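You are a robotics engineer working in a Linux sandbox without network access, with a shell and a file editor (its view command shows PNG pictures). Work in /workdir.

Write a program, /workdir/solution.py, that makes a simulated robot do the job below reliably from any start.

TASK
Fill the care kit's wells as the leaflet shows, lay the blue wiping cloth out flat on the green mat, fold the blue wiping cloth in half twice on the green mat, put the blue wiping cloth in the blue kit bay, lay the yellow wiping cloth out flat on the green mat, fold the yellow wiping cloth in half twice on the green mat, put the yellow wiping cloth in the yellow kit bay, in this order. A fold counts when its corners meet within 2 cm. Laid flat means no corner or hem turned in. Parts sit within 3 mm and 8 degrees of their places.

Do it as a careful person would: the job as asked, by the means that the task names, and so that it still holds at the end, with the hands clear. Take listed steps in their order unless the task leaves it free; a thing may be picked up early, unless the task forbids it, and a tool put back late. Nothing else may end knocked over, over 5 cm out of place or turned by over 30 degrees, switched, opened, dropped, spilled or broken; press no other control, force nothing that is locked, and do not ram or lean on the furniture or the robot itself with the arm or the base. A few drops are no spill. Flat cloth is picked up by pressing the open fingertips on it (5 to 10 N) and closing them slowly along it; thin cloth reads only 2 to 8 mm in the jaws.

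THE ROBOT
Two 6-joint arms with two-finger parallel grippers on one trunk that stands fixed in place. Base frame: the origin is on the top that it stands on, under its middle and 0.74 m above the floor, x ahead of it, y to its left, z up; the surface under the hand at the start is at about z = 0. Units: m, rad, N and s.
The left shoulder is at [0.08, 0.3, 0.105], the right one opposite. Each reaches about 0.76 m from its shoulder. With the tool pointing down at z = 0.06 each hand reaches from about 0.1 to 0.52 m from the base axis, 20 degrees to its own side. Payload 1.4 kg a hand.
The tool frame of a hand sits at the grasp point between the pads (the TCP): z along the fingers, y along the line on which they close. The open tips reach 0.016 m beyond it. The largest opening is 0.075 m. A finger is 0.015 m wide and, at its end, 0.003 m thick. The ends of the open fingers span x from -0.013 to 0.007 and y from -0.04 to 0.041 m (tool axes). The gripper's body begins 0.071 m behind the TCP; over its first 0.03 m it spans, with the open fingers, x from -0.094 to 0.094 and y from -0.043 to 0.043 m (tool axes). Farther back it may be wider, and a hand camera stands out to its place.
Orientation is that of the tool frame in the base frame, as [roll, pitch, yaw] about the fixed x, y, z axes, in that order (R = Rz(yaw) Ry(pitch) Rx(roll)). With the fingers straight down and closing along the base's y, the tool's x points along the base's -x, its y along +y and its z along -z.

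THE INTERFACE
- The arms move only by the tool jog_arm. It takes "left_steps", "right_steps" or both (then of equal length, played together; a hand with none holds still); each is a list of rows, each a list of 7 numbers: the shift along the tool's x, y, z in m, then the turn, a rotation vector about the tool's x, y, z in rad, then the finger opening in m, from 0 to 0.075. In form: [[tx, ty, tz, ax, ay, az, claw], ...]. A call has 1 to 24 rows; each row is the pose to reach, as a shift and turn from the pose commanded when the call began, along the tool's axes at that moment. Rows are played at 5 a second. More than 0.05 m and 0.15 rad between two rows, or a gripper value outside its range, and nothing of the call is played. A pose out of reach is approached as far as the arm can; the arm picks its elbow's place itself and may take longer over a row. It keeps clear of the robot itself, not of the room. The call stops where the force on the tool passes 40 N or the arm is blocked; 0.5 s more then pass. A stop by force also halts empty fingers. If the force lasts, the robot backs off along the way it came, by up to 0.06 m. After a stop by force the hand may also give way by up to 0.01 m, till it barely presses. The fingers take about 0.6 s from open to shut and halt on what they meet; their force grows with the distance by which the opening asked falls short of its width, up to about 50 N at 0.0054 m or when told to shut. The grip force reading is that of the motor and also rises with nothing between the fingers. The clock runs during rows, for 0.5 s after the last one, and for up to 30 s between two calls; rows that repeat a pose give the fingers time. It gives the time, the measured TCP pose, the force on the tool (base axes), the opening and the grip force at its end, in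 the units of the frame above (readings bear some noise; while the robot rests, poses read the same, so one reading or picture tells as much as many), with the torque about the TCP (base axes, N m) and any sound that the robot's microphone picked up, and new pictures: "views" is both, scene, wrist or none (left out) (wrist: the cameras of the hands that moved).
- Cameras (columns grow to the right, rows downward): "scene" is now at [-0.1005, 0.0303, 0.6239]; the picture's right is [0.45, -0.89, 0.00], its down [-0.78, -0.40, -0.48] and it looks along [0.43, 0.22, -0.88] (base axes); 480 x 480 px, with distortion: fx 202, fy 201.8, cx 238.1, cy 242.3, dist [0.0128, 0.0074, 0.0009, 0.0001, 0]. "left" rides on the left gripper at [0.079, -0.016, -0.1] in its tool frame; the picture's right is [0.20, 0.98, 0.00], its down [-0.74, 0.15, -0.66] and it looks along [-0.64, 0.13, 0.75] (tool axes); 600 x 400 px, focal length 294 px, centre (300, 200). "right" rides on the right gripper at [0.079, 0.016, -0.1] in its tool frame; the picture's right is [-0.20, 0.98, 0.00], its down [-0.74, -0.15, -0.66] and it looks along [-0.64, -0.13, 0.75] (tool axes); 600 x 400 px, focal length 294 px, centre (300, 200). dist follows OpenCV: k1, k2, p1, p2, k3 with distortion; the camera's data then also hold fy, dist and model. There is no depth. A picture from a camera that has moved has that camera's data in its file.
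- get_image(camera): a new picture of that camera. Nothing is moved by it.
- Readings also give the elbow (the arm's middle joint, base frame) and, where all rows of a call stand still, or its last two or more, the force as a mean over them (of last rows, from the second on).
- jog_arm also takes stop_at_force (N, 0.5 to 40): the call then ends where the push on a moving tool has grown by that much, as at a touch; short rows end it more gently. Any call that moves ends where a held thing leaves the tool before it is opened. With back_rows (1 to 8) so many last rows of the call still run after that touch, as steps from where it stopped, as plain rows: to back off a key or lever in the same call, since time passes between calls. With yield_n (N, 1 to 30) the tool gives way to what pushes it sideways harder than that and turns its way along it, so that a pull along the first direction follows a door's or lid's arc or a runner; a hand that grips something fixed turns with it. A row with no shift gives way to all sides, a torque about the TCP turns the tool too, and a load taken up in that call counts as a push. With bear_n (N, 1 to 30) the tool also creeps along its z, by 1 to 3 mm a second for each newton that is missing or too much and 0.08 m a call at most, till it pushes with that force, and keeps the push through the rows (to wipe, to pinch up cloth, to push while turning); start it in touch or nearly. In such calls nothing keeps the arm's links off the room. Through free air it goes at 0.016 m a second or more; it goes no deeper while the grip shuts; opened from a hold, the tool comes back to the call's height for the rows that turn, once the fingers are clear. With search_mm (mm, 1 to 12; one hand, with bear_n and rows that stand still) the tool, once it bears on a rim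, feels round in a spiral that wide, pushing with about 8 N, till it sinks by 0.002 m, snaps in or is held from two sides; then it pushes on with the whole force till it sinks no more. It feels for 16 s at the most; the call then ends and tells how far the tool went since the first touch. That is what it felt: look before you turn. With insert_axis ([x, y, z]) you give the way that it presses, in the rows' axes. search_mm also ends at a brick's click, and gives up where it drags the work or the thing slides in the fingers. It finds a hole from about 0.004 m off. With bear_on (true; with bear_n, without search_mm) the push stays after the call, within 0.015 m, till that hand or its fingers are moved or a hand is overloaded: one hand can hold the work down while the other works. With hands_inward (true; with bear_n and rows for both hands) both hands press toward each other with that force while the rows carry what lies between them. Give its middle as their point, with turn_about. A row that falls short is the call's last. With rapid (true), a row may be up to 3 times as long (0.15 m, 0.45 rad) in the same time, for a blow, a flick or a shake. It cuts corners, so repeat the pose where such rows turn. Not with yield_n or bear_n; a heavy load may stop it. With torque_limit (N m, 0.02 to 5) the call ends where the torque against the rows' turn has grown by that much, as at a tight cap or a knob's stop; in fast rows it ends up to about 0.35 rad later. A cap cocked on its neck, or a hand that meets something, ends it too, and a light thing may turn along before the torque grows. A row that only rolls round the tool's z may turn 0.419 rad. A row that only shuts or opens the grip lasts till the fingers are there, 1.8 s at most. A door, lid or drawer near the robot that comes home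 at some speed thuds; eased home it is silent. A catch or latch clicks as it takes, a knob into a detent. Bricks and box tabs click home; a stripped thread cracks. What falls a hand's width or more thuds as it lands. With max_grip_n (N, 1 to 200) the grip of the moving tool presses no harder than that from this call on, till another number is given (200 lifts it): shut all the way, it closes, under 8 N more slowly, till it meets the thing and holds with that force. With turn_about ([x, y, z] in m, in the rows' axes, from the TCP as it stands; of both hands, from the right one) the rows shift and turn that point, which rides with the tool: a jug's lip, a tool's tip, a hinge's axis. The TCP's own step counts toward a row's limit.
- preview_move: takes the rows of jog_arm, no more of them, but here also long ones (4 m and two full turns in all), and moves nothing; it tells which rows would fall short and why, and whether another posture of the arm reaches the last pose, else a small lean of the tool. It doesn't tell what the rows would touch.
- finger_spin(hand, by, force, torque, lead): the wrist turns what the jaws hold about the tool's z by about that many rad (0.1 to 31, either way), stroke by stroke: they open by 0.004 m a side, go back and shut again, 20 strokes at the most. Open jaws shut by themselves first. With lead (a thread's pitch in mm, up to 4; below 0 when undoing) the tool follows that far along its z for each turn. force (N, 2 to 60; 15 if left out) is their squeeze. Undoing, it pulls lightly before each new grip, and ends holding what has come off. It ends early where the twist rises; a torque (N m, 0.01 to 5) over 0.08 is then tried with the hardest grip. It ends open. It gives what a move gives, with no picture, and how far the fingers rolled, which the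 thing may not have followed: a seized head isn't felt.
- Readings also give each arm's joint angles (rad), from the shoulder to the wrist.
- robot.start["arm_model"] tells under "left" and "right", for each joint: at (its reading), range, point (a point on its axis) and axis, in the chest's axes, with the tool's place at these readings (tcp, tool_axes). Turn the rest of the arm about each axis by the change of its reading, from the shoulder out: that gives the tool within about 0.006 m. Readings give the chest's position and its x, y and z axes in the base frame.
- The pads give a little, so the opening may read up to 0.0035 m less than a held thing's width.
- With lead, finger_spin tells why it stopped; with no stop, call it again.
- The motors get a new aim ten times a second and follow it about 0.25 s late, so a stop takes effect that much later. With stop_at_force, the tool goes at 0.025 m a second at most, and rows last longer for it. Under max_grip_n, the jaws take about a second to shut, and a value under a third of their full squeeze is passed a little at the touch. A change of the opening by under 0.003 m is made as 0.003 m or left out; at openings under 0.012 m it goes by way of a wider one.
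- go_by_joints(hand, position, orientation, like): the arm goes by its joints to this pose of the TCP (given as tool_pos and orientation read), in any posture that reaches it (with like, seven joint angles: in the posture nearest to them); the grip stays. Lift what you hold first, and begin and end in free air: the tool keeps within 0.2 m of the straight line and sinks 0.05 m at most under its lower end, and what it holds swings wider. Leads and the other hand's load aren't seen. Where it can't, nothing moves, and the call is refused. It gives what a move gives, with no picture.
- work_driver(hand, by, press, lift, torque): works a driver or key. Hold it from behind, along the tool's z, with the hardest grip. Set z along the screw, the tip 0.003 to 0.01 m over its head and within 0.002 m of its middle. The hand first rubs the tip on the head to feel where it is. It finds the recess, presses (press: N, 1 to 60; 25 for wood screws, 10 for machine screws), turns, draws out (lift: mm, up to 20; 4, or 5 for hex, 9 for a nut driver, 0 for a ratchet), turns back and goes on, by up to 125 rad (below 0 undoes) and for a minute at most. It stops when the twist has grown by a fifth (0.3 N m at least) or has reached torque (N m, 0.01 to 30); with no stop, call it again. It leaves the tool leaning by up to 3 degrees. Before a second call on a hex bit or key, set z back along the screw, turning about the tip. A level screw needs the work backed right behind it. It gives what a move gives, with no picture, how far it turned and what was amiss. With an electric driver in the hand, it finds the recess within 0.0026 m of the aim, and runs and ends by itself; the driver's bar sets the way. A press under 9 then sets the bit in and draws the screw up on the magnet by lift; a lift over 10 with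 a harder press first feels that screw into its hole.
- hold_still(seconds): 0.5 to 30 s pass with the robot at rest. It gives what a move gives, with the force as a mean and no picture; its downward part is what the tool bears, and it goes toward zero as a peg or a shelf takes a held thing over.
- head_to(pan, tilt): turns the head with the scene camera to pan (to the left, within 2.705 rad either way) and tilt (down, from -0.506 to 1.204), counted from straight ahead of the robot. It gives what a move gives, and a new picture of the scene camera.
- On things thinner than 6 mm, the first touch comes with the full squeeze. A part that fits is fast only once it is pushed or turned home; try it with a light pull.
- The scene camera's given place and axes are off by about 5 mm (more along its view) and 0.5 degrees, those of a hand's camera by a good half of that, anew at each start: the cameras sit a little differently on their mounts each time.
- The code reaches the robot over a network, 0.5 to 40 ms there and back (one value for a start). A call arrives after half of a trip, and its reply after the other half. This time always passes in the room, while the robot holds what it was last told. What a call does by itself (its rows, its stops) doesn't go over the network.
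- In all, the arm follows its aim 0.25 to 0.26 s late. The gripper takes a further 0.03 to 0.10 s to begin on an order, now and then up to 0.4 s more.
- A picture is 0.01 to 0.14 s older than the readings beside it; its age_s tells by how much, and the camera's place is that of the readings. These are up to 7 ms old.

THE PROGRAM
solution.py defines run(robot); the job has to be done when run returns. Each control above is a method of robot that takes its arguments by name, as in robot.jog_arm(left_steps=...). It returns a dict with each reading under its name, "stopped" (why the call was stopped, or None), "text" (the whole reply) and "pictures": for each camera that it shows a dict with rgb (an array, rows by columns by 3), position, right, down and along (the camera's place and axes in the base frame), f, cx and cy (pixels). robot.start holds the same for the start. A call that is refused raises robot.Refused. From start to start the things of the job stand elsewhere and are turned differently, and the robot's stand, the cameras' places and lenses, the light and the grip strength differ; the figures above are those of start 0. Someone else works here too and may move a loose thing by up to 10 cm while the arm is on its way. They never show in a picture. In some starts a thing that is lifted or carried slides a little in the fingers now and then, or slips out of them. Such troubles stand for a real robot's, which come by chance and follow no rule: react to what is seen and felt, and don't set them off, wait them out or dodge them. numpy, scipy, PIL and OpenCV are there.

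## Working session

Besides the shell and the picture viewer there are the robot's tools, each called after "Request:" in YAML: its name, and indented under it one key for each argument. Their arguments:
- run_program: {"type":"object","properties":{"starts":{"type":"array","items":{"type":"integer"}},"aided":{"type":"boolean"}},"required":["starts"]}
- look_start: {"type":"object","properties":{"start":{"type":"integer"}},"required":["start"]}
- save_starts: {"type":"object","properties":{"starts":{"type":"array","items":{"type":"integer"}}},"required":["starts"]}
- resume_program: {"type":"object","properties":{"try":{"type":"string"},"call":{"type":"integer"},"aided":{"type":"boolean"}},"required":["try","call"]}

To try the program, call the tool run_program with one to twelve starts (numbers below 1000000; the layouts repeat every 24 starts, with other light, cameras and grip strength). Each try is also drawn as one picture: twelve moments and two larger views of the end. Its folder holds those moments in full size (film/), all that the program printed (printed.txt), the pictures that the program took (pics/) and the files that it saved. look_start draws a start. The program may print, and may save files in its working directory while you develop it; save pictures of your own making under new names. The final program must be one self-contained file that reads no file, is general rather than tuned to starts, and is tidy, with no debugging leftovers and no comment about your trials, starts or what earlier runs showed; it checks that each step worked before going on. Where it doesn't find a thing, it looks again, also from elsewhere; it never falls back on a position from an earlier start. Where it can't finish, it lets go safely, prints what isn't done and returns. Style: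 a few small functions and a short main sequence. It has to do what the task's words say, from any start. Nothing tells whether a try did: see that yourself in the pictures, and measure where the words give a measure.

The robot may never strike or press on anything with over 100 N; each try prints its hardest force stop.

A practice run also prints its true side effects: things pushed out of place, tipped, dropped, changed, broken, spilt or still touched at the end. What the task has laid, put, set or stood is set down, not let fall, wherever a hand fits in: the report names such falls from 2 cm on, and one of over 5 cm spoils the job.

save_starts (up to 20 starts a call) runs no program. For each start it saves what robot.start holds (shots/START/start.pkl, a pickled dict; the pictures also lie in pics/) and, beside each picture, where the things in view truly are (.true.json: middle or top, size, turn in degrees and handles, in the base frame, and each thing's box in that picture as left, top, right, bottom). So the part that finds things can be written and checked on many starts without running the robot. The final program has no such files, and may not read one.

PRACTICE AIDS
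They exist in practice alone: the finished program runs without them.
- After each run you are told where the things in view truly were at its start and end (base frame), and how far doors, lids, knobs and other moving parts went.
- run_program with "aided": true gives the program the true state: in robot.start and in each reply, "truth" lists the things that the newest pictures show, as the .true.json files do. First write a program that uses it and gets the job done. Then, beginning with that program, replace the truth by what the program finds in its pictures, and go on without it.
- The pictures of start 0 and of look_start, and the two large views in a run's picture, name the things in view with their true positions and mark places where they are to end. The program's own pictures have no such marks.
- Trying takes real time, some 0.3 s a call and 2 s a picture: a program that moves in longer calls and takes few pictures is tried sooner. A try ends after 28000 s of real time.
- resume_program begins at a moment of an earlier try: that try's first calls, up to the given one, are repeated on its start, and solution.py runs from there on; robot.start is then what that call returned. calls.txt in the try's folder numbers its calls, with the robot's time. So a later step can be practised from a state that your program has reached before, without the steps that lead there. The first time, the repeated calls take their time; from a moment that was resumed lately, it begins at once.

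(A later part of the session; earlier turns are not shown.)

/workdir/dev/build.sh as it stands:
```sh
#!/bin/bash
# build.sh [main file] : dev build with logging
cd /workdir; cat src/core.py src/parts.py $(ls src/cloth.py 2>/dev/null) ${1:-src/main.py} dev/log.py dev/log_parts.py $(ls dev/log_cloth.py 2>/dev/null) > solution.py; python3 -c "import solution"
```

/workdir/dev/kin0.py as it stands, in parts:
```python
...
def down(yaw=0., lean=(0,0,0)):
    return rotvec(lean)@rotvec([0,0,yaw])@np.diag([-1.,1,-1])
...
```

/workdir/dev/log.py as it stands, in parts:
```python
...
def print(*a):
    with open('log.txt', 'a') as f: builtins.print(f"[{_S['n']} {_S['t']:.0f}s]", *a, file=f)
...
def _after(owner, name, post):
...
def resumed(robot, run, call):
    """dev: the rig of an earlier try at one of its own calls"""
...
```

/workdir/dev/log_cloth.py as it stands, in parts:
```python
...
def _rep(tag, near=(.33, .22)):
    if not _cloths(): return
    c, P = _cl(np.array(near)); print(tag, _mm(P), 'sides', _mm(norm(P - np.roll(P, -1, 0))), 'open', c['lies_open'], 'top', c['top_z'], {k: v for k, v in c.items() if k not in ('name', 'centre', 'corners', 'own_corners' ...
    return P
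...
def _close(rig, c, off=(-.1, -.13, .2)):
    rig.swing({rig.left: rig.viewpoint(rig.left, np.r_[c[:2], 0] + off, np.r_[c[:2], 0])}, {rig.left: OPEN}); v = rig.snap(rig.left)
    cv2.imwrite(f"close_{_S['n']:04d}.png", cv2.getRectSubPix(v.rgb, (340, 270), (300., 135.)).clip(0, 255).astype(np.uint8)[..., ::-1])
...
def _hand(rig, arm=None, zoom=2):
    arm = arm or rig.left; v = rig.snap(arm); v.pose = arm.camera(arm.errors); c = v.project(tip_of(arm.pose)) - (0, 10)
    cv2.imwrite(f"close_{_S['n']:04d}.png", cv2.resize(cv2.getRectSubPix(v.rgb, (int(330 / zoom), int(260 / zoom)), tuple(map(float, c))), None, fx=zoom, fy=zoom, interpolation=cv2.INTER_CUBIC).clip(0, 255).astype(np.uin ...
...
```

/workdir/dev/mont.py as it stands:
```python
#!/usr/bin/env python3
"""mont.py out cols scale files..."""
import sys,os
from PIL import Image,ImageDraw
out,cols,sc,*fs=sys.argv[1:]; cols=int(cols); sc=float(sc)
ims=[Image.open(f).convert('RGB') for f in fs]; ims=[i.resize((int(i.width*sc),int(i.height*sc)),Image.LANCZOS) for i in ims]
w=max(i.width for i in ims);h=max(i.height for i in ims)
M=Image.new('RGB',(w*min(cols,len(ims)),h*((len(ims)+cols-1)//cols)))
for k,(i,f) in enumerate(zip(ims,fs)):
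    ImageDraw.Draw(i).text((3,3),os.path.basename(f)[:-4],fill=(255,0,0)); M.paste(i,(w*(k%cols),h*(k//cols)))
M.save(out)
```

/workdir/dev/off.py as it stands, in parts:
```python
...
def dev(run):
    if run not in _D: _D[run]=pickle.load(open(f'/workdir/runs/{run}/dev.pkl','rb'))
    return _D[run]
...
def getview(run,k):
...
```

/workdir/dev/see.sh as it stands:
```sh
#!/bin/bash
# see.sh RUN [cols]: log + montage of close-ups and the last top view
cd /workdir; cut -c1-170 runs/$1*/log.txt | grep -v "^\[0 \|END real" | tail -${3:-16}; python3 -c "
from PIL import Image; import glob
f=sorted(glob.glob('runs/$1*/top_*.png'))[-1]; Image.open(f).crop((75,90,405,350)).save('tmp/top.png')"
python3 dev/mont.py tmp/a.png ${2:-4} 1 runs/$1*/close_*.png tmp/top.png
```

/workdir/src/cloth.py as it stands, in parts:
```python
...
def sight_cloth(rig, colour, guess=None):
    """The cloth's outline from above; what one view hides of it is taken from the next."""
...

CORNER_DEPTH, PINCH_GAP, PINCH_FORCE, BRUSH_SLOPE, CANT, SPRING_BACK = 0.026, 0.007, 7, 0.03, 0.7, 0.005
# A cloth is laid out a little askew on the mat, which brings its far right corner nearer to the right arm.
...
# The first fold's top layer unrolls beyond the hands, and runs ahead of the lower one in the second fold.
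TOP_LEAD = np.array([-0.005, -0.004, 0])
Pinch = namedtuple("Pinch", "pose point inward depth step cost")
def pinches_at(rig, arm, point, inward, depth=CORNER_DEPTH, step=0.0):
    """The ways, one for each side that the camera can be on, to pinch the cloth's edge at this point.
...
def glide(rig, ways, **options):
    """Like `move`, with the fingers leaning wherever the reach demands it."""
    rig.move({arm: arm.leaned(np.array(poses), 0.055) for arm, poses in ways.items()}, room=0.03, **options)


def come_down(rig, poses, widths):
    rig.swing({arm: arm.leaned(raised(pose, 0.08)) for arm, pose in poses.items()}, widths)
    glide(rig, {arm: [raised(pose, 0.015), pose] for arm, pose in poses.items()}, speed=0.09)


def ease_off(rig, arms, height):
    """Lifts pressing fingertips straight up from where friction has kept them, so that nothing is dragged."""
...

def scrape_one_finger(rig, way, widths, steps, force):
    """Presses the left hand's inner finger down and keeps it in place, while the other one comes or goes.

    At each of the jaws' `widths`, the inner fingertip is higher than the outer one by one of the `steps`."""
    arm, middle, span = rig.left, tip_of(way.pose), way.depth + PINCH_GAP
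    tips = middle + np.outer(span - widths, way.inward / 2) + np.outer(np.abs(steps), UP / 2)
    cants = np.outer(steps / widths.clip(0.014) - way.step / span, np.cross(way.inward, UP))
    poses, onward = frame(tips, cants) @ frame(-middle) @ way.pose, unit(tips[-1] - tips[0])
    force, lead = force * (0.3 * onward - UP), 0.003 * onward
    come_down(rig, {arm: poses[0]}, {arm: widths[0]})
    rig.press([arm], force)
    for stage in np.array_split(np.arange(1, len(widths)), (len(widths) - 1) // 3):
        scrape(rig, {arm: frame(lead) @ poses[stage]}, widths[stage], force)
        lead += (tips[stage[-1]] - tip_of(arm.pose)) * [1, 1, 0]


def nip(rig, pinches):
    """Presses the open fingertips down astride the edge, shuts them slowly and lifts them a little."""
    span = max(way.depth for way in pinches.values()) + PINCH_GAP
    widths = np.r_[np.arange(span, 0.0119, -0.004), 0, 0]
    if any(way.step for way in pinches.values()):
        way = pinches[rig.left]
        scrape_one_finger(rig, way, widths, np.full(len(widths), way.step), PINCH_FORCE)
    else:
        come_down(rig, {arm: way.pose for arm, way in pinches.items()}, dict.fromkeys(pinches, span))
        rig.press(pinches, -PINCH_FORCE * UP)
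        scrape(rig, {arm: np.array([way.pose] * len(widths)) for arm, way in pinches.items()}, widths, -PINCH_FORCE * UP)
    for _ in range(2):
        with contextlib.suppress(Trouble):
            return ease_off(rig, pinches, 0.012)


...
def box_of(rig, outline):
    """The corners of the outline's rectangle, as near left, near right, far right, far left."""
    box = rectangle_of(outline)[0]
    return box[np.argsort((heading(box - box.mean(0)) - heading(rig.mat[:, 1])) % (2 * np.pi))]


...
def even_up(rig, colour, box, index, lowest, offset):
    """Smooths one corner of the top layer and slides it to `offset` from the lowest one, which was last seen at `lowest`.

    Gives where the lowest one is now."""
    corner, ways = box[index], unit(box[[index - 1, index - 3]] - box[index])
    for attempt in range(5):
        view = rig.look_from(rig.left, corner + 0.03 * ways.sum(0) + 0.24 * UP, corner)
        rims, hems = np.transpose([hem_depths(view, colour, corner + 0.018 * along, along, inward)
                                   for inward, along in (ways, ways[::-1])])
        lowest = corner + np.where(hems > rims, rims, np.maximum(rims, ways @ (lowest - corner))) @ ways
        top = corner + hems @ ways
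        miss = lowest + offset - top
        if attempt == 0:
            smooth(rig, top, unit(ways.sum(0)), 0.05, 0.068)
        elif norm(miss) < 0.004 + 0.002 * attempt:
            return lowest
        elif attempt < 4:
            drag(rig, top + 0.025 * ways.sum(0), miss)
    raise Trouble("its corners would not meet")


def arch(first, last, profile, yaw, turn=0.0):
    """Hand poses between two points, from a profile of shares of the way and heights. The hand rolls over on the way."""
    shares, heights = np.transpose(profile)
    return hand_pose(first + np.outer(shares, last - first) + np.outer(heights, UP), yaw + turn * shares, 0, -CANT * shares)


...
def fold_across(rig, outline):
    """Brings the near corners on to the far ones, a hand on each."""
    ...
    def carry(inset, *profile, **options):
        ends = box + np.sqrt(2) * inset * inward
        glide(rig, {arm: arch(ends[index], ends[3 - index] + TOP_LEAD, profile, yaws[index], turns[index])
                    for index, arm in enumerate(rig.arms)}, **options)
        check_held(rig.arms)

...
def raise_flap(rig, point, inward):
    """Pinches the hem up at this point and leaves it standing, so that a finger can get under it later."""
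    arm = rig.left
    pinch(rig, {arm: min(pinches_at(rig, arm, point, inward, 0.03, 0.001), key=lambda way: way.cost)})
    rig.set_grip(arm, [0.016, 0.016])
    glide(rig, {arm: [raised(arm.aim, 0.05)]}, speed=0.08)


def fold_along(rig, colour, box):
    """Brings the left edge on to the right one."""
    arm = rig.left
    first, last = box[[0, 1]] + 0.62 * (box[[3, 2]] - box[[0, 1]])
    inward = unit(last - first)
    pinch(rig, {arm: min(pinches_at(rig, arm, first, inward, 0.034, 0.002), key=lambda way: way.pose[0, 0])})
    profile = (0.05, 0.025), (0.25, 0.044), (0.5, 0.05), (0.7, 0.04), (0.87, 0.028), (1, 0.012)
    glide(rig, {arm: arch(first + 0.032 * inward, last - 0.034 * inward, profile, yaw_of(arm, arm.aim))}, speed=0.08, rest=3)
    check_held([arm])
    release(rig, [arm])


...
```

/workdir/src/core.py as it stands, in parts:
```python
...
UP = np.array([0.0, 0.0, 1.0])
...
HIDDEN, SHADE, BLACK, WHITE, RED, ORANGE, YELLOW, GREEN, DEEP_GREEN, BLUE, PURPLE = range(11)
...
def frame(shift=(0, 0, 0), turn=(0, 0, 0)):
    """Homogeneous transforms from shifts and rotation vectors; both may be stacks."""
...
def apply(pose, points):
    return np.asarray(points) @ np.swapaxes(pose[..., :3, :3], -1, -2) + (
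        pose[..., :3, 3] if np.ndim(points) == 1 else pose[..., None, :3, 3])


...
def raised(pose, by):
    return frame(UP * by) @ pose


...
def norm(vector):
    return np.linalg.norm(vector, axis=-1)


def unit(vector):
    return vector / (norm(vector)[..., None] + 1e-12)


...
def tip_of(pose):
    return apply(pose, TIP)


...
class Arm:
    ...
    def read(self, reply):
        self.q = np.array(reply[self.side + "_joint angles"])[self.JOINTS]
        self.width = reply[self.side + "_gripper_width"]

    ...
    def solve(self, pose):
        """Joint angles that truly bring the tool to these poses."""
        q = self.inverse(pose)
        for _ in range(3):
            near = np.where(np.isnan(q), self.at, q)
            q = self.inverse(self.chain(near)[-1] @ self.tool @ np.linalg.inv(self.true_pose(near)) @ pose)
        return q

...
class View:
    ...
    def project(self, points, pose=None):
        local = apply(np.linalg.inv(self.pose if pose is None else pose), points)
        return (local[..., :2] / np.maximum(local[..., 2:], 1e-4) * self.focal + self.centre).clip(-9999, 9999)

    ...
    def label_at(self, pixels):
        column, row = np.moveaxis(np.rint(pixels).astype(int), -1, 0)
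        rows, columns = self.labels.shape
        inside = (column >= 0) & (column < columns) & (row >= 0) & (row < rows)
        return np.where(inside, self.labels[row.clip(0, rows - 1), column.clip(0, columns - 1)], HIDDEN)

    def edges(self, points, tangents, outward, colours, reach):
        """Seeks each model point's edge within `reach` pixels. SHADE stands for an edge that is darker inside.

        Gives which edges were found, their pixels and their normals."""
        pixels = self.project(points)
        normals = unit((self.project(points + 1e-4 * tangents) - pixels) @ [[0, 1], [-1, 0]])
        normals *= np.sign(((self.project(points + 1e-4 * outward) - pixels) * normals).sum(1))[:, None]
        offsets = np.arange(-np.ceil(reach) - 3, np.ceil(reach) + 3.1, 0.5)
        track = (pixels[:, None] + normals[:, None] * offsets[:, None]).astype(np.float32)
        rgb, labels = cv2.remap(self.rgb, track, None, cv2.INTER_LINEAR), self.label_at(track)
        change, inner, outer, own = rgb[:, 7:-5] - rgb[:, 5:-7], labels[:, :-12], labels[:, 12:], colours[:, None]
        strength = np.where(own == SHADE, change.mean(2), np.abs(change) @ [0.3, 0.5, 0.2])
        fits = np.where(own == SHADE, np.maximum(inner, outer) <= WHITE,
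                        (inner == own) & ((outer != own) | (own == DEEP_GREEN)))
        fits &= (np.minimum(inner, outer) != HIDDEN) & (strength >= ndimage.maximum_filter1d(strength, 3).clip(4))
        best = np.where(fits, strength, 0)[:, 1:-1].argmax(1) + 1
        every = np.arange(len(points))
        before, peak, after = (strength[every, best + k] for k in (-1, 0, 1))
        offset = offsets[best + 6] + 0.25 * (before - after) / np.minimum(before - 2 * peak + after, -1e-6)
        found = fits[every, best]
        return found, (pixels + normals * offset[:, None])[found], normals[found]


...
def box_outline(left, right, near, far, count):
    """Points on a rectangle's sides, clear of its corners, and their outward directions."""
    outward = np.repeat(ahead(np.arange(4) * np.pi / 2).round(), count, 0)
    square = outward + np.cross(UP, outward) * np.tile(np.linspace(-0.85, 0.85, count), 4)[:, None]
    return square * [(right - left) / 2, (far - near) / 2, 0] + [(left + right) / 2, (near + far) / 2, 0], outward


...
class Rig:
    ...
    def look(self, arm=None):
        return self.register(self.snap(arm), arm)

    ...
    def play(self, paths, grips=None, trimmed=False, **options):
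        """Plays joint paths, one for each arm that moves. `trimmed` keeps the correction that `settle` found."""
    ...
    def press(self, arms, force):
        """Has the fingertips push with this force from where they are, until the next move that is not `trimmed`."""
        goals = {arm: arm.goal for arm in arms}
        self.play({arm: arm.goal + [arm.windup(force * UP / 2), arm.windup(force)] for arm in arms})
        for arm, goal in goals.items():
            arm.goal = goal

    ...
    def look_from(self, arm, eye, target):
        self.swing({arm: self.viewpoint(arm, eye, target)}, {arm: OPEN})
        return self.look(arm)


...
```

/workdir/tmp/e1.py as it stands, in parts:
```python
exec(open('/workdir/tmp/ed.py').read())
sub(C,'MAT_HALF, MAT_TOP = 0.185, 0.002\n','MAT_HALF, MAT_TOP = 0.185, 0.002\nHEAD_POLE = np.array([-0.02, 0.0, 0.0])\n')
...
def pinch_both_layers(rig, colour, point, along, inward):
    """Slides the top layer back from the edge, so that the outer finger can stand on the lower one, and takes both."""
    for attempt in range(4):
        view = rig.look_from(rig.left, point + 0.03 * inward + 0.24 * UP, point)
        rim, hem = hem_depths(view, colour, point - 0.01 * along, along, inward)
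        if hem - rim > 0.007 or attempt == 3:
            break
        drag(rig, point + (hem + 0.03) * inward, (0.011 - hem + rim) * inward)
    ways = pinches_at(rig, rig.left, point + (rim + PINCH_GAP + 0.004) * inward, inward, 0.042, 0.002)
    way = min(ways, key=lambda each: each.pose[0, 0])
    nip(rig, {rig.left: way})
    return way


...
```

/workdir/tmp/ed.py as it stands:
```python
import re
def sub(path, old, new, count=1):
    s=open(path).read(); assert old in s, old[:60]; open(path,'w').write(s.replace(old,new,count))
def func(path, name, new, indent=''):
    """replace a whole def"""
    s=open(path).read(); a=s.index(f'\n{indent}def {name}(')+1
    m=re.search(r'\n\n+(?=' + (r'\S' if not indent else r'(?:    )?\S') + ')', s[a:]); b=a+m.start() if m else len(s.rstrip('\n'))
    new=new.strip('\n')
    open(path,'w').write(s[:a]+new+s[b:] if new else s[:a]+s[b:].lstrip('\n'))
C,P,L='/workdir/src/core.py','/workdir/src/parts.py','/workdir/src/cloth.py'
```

View /workdir/tmp/a.png

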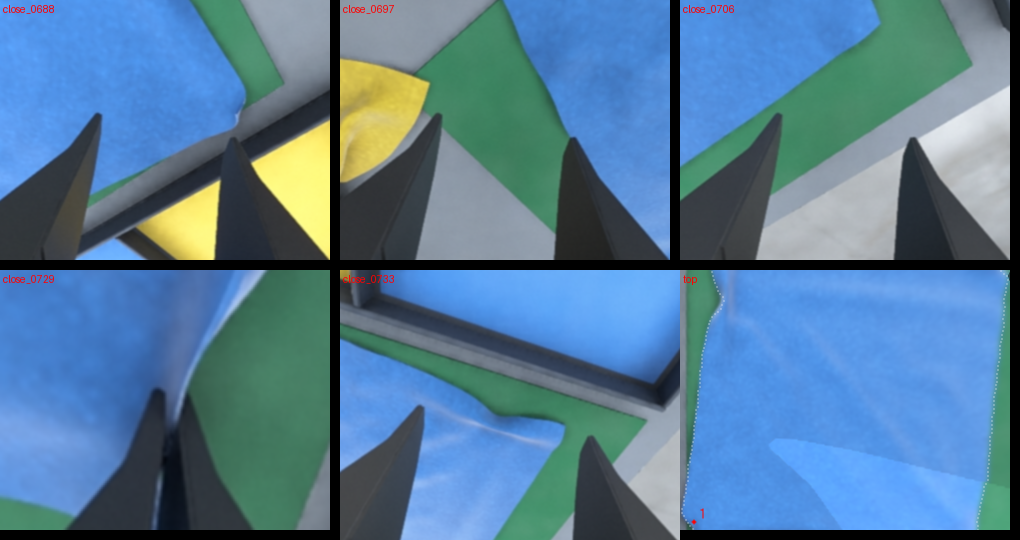

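```bash
cd /workdir && python3 - <<'E'
exec(open('/workdir/tmp/ed.py').read())
func(L,'scrape','''
def scrape(rig, paths, widths, force):
    """Takes the pressing jaws through these widths while the arms go through these joint paths."""
    grips = dict.fromkeys(paths, widths)
    for _ in range(3):
        try:
            return rig.play(paths, grips, trimmed=True)
        except Trouble:  # The robot stops if the rising cloth touches the pads and leaves them again.
            grips = {arm: widths.clip(max=arm.width) for arm in paths}
            with contextlib.suppress(Trouble):
                rig.press(paths, force)
''')
func(L,'scrape_one_finger','''
def scrape_one_finger(rig, way, widths, steps, force):
    """Presses the left hand's inner finger down and keeps it in place, while the outer one comes or goes.

    At each of the jaws' `widths`, the inner fingertip is higher than the outer one by one of the `steps`."""
    arm, middle, span, lead = rig.left, tip_of(way.pose), way.depth + PINCH_GAP, 0
    tips = middle + np.outer(span - widths, way.inward / 2) + np.outer(np.abs(steps), UP / 2)
    cants = np.outer(steps / widths.clip(0.016) - way.step / span, np.cross(way.inward, UP))
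    poses = frame(tips, cants) @ frame(-middle) @ way.pose
    come_down(rig, {arm: poses[0]}, {arm: widths[0]})
    rig.press([arm], force)
    for stage in np.array_split(np.arange(1, len(widths)), (len(widths) - 1) // 3):
        scrape(rig, {arm: arm.solve(poses[stage]) + lead}, widths[stage], force)
        pose = poses[stage[-1]]
        lead += 0.7 * (arm.solve(raised(pose, (tip_of(arm.pose) - tip_of(pose))[2])) - arm.q)
''')
sub(L,'np.full(len(widths), way.step), PINCH_FORCE)','way.step, PINCH_FORCE * (0.3 * way.inward - UP))')
sub(L,'{arm: np.array([way.pose] * len(widths)) for arm, way in pinches.items()}','{arm: [arm.goal] * len(widths) for arm in pinches}')
func(L,'smooth','''
def smooth(rig, point, inward, start=0.04):
    """Pins the cloth with one finger, while the other one brushes out from `start` inside its edge and pats that down."""
    start = min(start, 0.064)
    widths, steps = np.r_[np.linspace(0.012, start + 0.006, 13), [start + 0.006] * 3], np.r_[[-0.002] * 13, 0, 0.002, 0.002]
    way = min(pinches_at(rig, rig.left, point, inward, start + 0.012), key=lambda each: each.cost)
    scrape_one_finger(rig, way, widths, steps, -4 * UP)
    ease_off(rig, [rig.left], 0.06)
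''')
sub(L,'CORNER_DEPTH, PINCH_GAP, PINCH_FORCE, BRUSH_SLOPE, CANT, SPRING_BACK = 0.026, 0.007, 7, 0.03,','CORNER_DEPTH, PINCH_GAP, PINCH_FORCE, CANT, SPRING_BACK = 0.026, 0.007, 7,')
sub(L,'np.array([-0.005, -0.004, 0])','np.array([-0.003, -0.002, 0])')
sub(L,"smooth(rig, top, unit(ways.sum(0)), 0.05, 0.068)","smooth(rig, top, unit(ways.sum(0)))")
sub(L,"    for attempt in range(5):\n        view = rig.look_from(rig.left, corner","    for attempt in range(4):\n        view = rig.look_from(rig.left, corner")
sub(L,"norm(miss) < 0.004 + 0.002 * attempt:","norm(miss) < 0.004 + 0.003 * attempt:")
sub(L,"elif attempt < 4:","elif attempt < 3:")
sub(L,"def arch(first, last, profile, yaw, turn=0.0):","def arch(first, last, profile, yaw, turn=0.0, cant=CANT):")
sub(L,"0, -CANT * shares)","0, -cant * shares)")
sub(L,"profile, yaws[index], turns[index])","profile, yaws[index], turns[index], (0.7, 0.4)[index])")
sub(L,"inward, 0.034, 0.002), key","inward, 0.034, 0.0012), key")
sub(L,"inward, 0.03, 0.001), key","inward, 0.03, 0.0006), key")
sub(L,'''widths)
    glide(rig, {arm: [raised(pose, 0.015), pose]''','''widths)
    if rig.right in poses:
        rig.look(rig.right)
    glide(rig, {arm: [raised(pose, 0.015), pose]''')
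E
python3 - <<'E'
exec(open('/workdir/dev/off.py').read())
# which labels lie just outside the mat's edge in the hand views of many runs?
for run in sorted(glob.glob('/workdir/runs/048_*'))+sorted(glob.glob('/workdir/runs/040_*')):
    r=os.path.basename(run); d=dev(r); c=np.zeros(11,int)
    for k in range(4,len(d['views']),9):
        v=getview(r,k); p,o=box_outline(-.191,.191,-.191,.191,30); c+=np.bincount(v.label_at(v.project(apply(v.rig.mat,p))),minlength=11)
    print(r,c)
E
```

```text
048_start24 [1898    0   17 1281    0    0    1  181    0   99    3]
048_start25 [1846    0   26  801    0    3   53  125    0   26    0]
048_start26 [1877    0   32  926    0    0    0  144    5   16    0]
048_start27 [1901    0   11  628    0    0    3  249    3   85    0]
048_start28 [1365    0   39 1143    4    0    8  126    1   74    0]
048_start29 [659   0   9 357   3   2   0  14   0  36   0]
048_start30 [1618    0  112 1034   13    0    8   48    0   45    2]
048_start31 [1410    0   31 1252    0    0   15  153    0   19    0]
048_start32 [1853    0   33 1214    0    0   34  180    6   34    6]
048_start33 [1204    0   41 1013    0    0    1   93    3   44    1]
048_start34 [1952    0  162  762    5    6   49   94    6  204    0]
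048_start35 [3107    0   34 1235    0    2    2  424    0  116    0]
040_start0 [787   0  16 333   0   0   1  44   0  19   0]
040_start1 [363   0   5 413   4   0   1  37   0  17   0]
040_start11 [482   0  13 305   3   0   1  20   0  16   0]
040_start2 [469   0   2 215   0   0   2  25   1   6   0]
040_start4 [460   0  13 215   0   0   0  16   0  16   0]
040_start5 [725   0  12 453   9   0   1  81   1  38   0]
040_start8 [864   0   1 841   0   3   6  62   0  23   0]
040_start9 [1309    0   18  471    0    0    5   97    3   17    0]
```

```bash
cd /workdir && python3 - <<'E'
exec(open('/workdir/tmp/ed.py').read())
sub(C,'''        fits = np.where(own == SHADE, np.maximum(inner, outer) <= WHITE,
                        (inner == own) & ((outer != own) | (own == DEEP_GREEN)))
''','''        beside = np.where(own == GREEN, outer < YELLOW, (outer != own) | (own == DEEP_GREEN))
        fits = np.where(own == SHADE, np.maximum(inner, outer) <= WHITE, (inner == own) & beside)
''')
E
cat > dev/m_g5.py <<'E'


def run(robot):
    rig = resumed(robot, '060_start9', 679); arm = rig.left; colour = BLUE
    box = np.c_[np.array([[198, 406], [179, 110], [474, 83], [496, 380]]) / 1000, [.004] * 4]
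    for i in (0, 1):
        smooth(rig, box[i], unit(box.mean(0) - box[i])); _close(rig, box[i], (.06, 0, .2)); _rep('smoothed')
    o = sight_cloth(rig, colour, box.mean(0)); flat = box_of(rig, o)
    p = flat[0] + .81 * (flat[3] - flat[0]); _after(None, 'nip', lambda *a: _hand(rig))
    raise_flap(rig, p, unit(box[2] - box[3]))
    fold_across(rig, o)
    box = box_of(rig, sight_cloth(rig, colour, np.array([.42, .25, 0])))
    even_up(rig, colour, box, 3, flat[3], (0, -.005, 0))
    even_up(rig, colour, box, 2, flat[2], (0, 0, 0))
    box = box_of(rig, sight_cloth(rig, colour, np.array([.42, .25, 0])))
    print('FOLD2'); fold_along(rig, colour, box)
    _close(rig, np.array([.44, .14, 0]), (-.1, -.05, .18))
    box = box_of(rig, sight_cloth(rig, colour, np.array([.42, .2, 0])))
E
dev/build.sh dev/m_g5.py && N=061 FROM=f,N,N,Q python3 dev/dry.py 040_start9 | tail -6
```

```text
[767 121s]   ONE [443, 385] inner off [13, 4, 3] z out/in [[-15.3, -12.6], [-14.7, -13.2], [-14.0, -13.8]] w 0.003
[768 122s]   nip [('left', 0.003)]
[769 122s]   widths [0.003]
[770 126s]   release at [[417, 125, 16]] aim [[417, 125, 16]] [0.003]
[779 134s] END real 4 cpu 4 pics 19
```

Request:
resume_program:
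  try: "060_start9"
  call: 679
  aided: true

```text
start 9: the program ran to its end; ended at 1304 s after 123 calls; force stops 0; side effects: none; picture: runs/062_start9/film.png
truly, at the start (base frame, m): cleaner bottle middle [0.241, 0.387, 0.057], turned 71.0 degrees; defoamer bottle middle [0.204, 0.201, 0.045], turned 67.0 degrees; test strip tube middle [0.341, 0.293, 0.039], turned 94.0 degrees; grease pot middle [0.396, 0.358, 0.024], turned 66.0 degrees; drain stopper middle [0.383, 0.237, 0.022], turned 88.0 degrees; fuse case middle [0.238, 0.317, 0.025], turned 95.0 degrees; hand brush middle [0.386, 0.116, 0.024], turned 90.0 degrees; wiping cloth middle [0.378, -0.049, 0.019], its own corners [[0.423, -0.158, 0.024], [0.366, -0.081, 0.001], [0.276, 0.072, 0.003], [0.41, -0.138, 0.039]], 25% lying open; green mat top [0.335, 0.25, 0.002], turned 90.0 degrees; blue kit bay top [0.412, 0.555, 0.004], turned 90.0 degrees; wiping cloth middle [0.166, -0.065, 0.016], its own corners [[0.281, -0.098, 0.003], [0.185, -0.076, 0.001], [0.16, 0.085, 0.011], [0.046, -0.073, 0.003]], 30% lying open; yellow kit bay top [0.218, 0.555, 0.004], turned 90.0 degrees; care kit tray middle [0.315, 0.597, 0.012], turned 90.0 degrees
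truly, at the end (base frame, m): cleaner bottle middle [0.152, 0.697, 0.059], turned 170.0 degrees; defoamer bottle middle [0.21, 0.696, 0.047], turned 87.0 degrees; fuse case middle [0.44, 0.696, 0.027], turned 90.0 degrees; hand brush middle [0.487, 0.697, 0.026], turned 90.0 degrees; wiping cloth middle [0.409, 0.16, 0.007], its own corners [[0.474, 0.083, 0.006], [0.467, 0.08, 0.013], [0.468, 0.1, 0.023], [0.468, 0.083, 0.003]], 26% lying open; green mat top [0.335, 0.25, 0.002], turned 90.0 degrees; blue kit bay top [0.412, 0.555, 0.004], turned 90.0 degrees; wiping cloth middle [0.165, -0.067, 0.016], its own corners [[0.281, -0.096, 0.005], [0.184, -0.076, 0.001], [0.16, 0.084, 0.003], [0.044, -0.073, 0.004]], 30% lying open
```

```bash
cd /workdir && dev/see.sh 062 5 70 | grep -v "REPLY"
```

```text
[687 1139s]   ONE [198, 406] inner off [0, 0, 0, 1, 0] z out/in [[4.8, 3.0], [4.8, 3.0], [5.0, 3.1], [4.5, 3.2], [2.6, 4.4]] w 0.0462
[688 1140s]   SMOOTH [198, 406] () {}
[690 1142s] smoothed [[175, 115, 12], [204, 401, 13], [492, 376, 3], [468, 87, 3]] sides [287, 289, 289, 294] open 1.0 top 0.013 
[698 1156s]   ONE [179, 110] inner off [-1, 0, 1, 2, 2] z out/in [[5.9, 3.6], [5.8, 3.7], [5.1, 3.4], [5.5, 3.4], [3.4, 5.8]] w 0.046
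[699 1158s]   SMOOTH [179, 110] () {}
[701 1161s] smoothed [[173, 114, 3], [204, 401, 13], [492, 376, 3], [468, 87, 3]] sides [289, 289, 289, 296] open 1.0 top 0.013 
[709 1168s] SIGHT v 5 area 1.01 stray 9.1 [[177, 110], [474, 83], [496, 380], [202, 407]] [298, 298, 295, 297]
[709 1168s]   truth [[173, 114, 3], [204, 401, 13], [492, 376, 3], [468, 87, 3]] sides [289, 289, 289, 296] open 1.0 top 0.013 
[709 1168s] PINCH [('left', [439, 373], 'yaw', -4, 'tilt', 1, 0.0)]
[714 1177s]   ONE [440, 385] inner off [-1, 0] z out/in [[1.8, 2.8], [1.9, 2.0]] w 0.0025
[715 1178s]   nip [('left', 0.0025)]
[716 1178s]   widths [0.0025]
[718 1180s] PINCH [('left', [210, 400], 'yaw', 40, 'tilt', 1, 0.0), ('right', [182, 120], 'yaw', -230, 'tilt', 1, 0.0)]
[725 1194s]   nip [('left', 0.0015), ('right', 0.0)]
[726 1194s]   release at [[184, 121, 27]] aim [[184, 122, 30]] [0.0]
[735 1210s]   nip [('right', 0.0019)]
[736 1210s]   widths [0.0015, 0.0019]
[738 1218s]   release at [[478, 364, 13], [458, 96, 15]] aim [[479, 366, 12], [459, 95, 12]] [0.0015, 0.0019]
[749 1230s] SIGHT v 14 area 0.5 stray 6.9 [[335, 96], [481, 84], [495, 382], [345, 391]] [146, 298, 150, 295]
[749 1230s]   truth [[470, 86, 12], [492, 373, 9], [484, 378, 3], [467, 87, 3]] sides [288, 11, 291, 10] open 0.49 top 0.017 
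[751 1232s]    truth [[470, 86, 12], [492, 373, 9], [484, 378, 3], [467, 87, 3]] sides [288, 11, 291, 10] open 0.49 top 0.017 
[751 1232s]    HEM [0, -1] [3, 3]
[751 1232s]    HEM [-1, 0] [1, 1]
[760 1249s]   ONE [494, 379] inner off [1, 2, 4, 3, 3] z out/in [[5.3, 3.3], [4.9, 3.0], [4.4, 2.9], [3.9, 2.6], [2.1, 4.6]] w 0.0464
[761 1250s]   SMOOTH [494, 379] () {}
[763 1253s]    truth [[470, 86, 12], [490, 371, 3], [484, 379, 3], [467, 87, 3]] sides [286, 10, 292, 10] open 0.49 top 0.018 
[763 1253s]    HEM [0, -1] [3, 3]
[763 1253s]    HEM [-1, 0] [2, 2]
[765 1255s]    truth [[470, 86, 12], [490, 371, 3], [484, 379, 3], [467, 87, 3]] sides [286, 10, 292, 10] open 0.49 top 0.018 
[765 1255s]    HEM [-1, 0] [2, 2]
[765 1255s]    HEM [0, 1] [0, 3]
[773 1269s]   ONE [479, 86] inner off [1, 2, 3, 3, 3] z out/in [[4.2, 2.2], [4.4, 2.8], [4.8, 3.0], [4.5, 3.3], [2.6, 4.9]] w 0.046
[774 1271s]   SMOOTH [479, 86] () {}
[776 1273s]    truth [[473, 85, 5], [490, 371, 3], [484, 379, 3], [467, 84, 3]] sides [287, 10, 295, 6] open 0.49 top 0.017 
[776 1273s]    HEM [-1, 0] [3, 3]
[776 1273s]    HEM [0, 1] [-1, -1]
[784 1279s] SIGHT v 22 area 0.5 stray 10.4 [[330, 96], [478, 84], [495, 381], [347, 391]] [149, 297, 148, 295]
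[784 1279s]   truth [[473, 85, 5], [490, 371, 3], [484, 379, 3], [467, 84, 3]] sides [287, 10, 295, 6] open 0.49 top 0.017 
[784 1279s] FOLD2
[784 1279s] PINCH [('left', [438, 371], 'yaw', -3, 'tilt', 2, 0.0)]
[790 1288s]   ONE [438, 385] inner off [2, 1, 1] z out/in [[0.5, 2.2], [1.7, 2.9], [2.4, 2.7]] w 0.0038
[791 1289s]   nip [('left', 0.0036)]
[792 1289s]   widths [0.0036]
[793 1294s]   release at [[423, 125, 19]] aim [[424, 123, 16]] [0.0036]
[802 1304s] SIGHT v 26 area 0.26 stray 4.6 [[331, 97], [476, 81], [490, 231], [339, 247]] [147, 151, 152, 150]
[802 1304s]   truth [[473, 84, 6], [466, 81, 13], [467, 101, 23], [467, 84, 3]] sides [10, 22, 26, 7] open 0.26 top 0.027 
```

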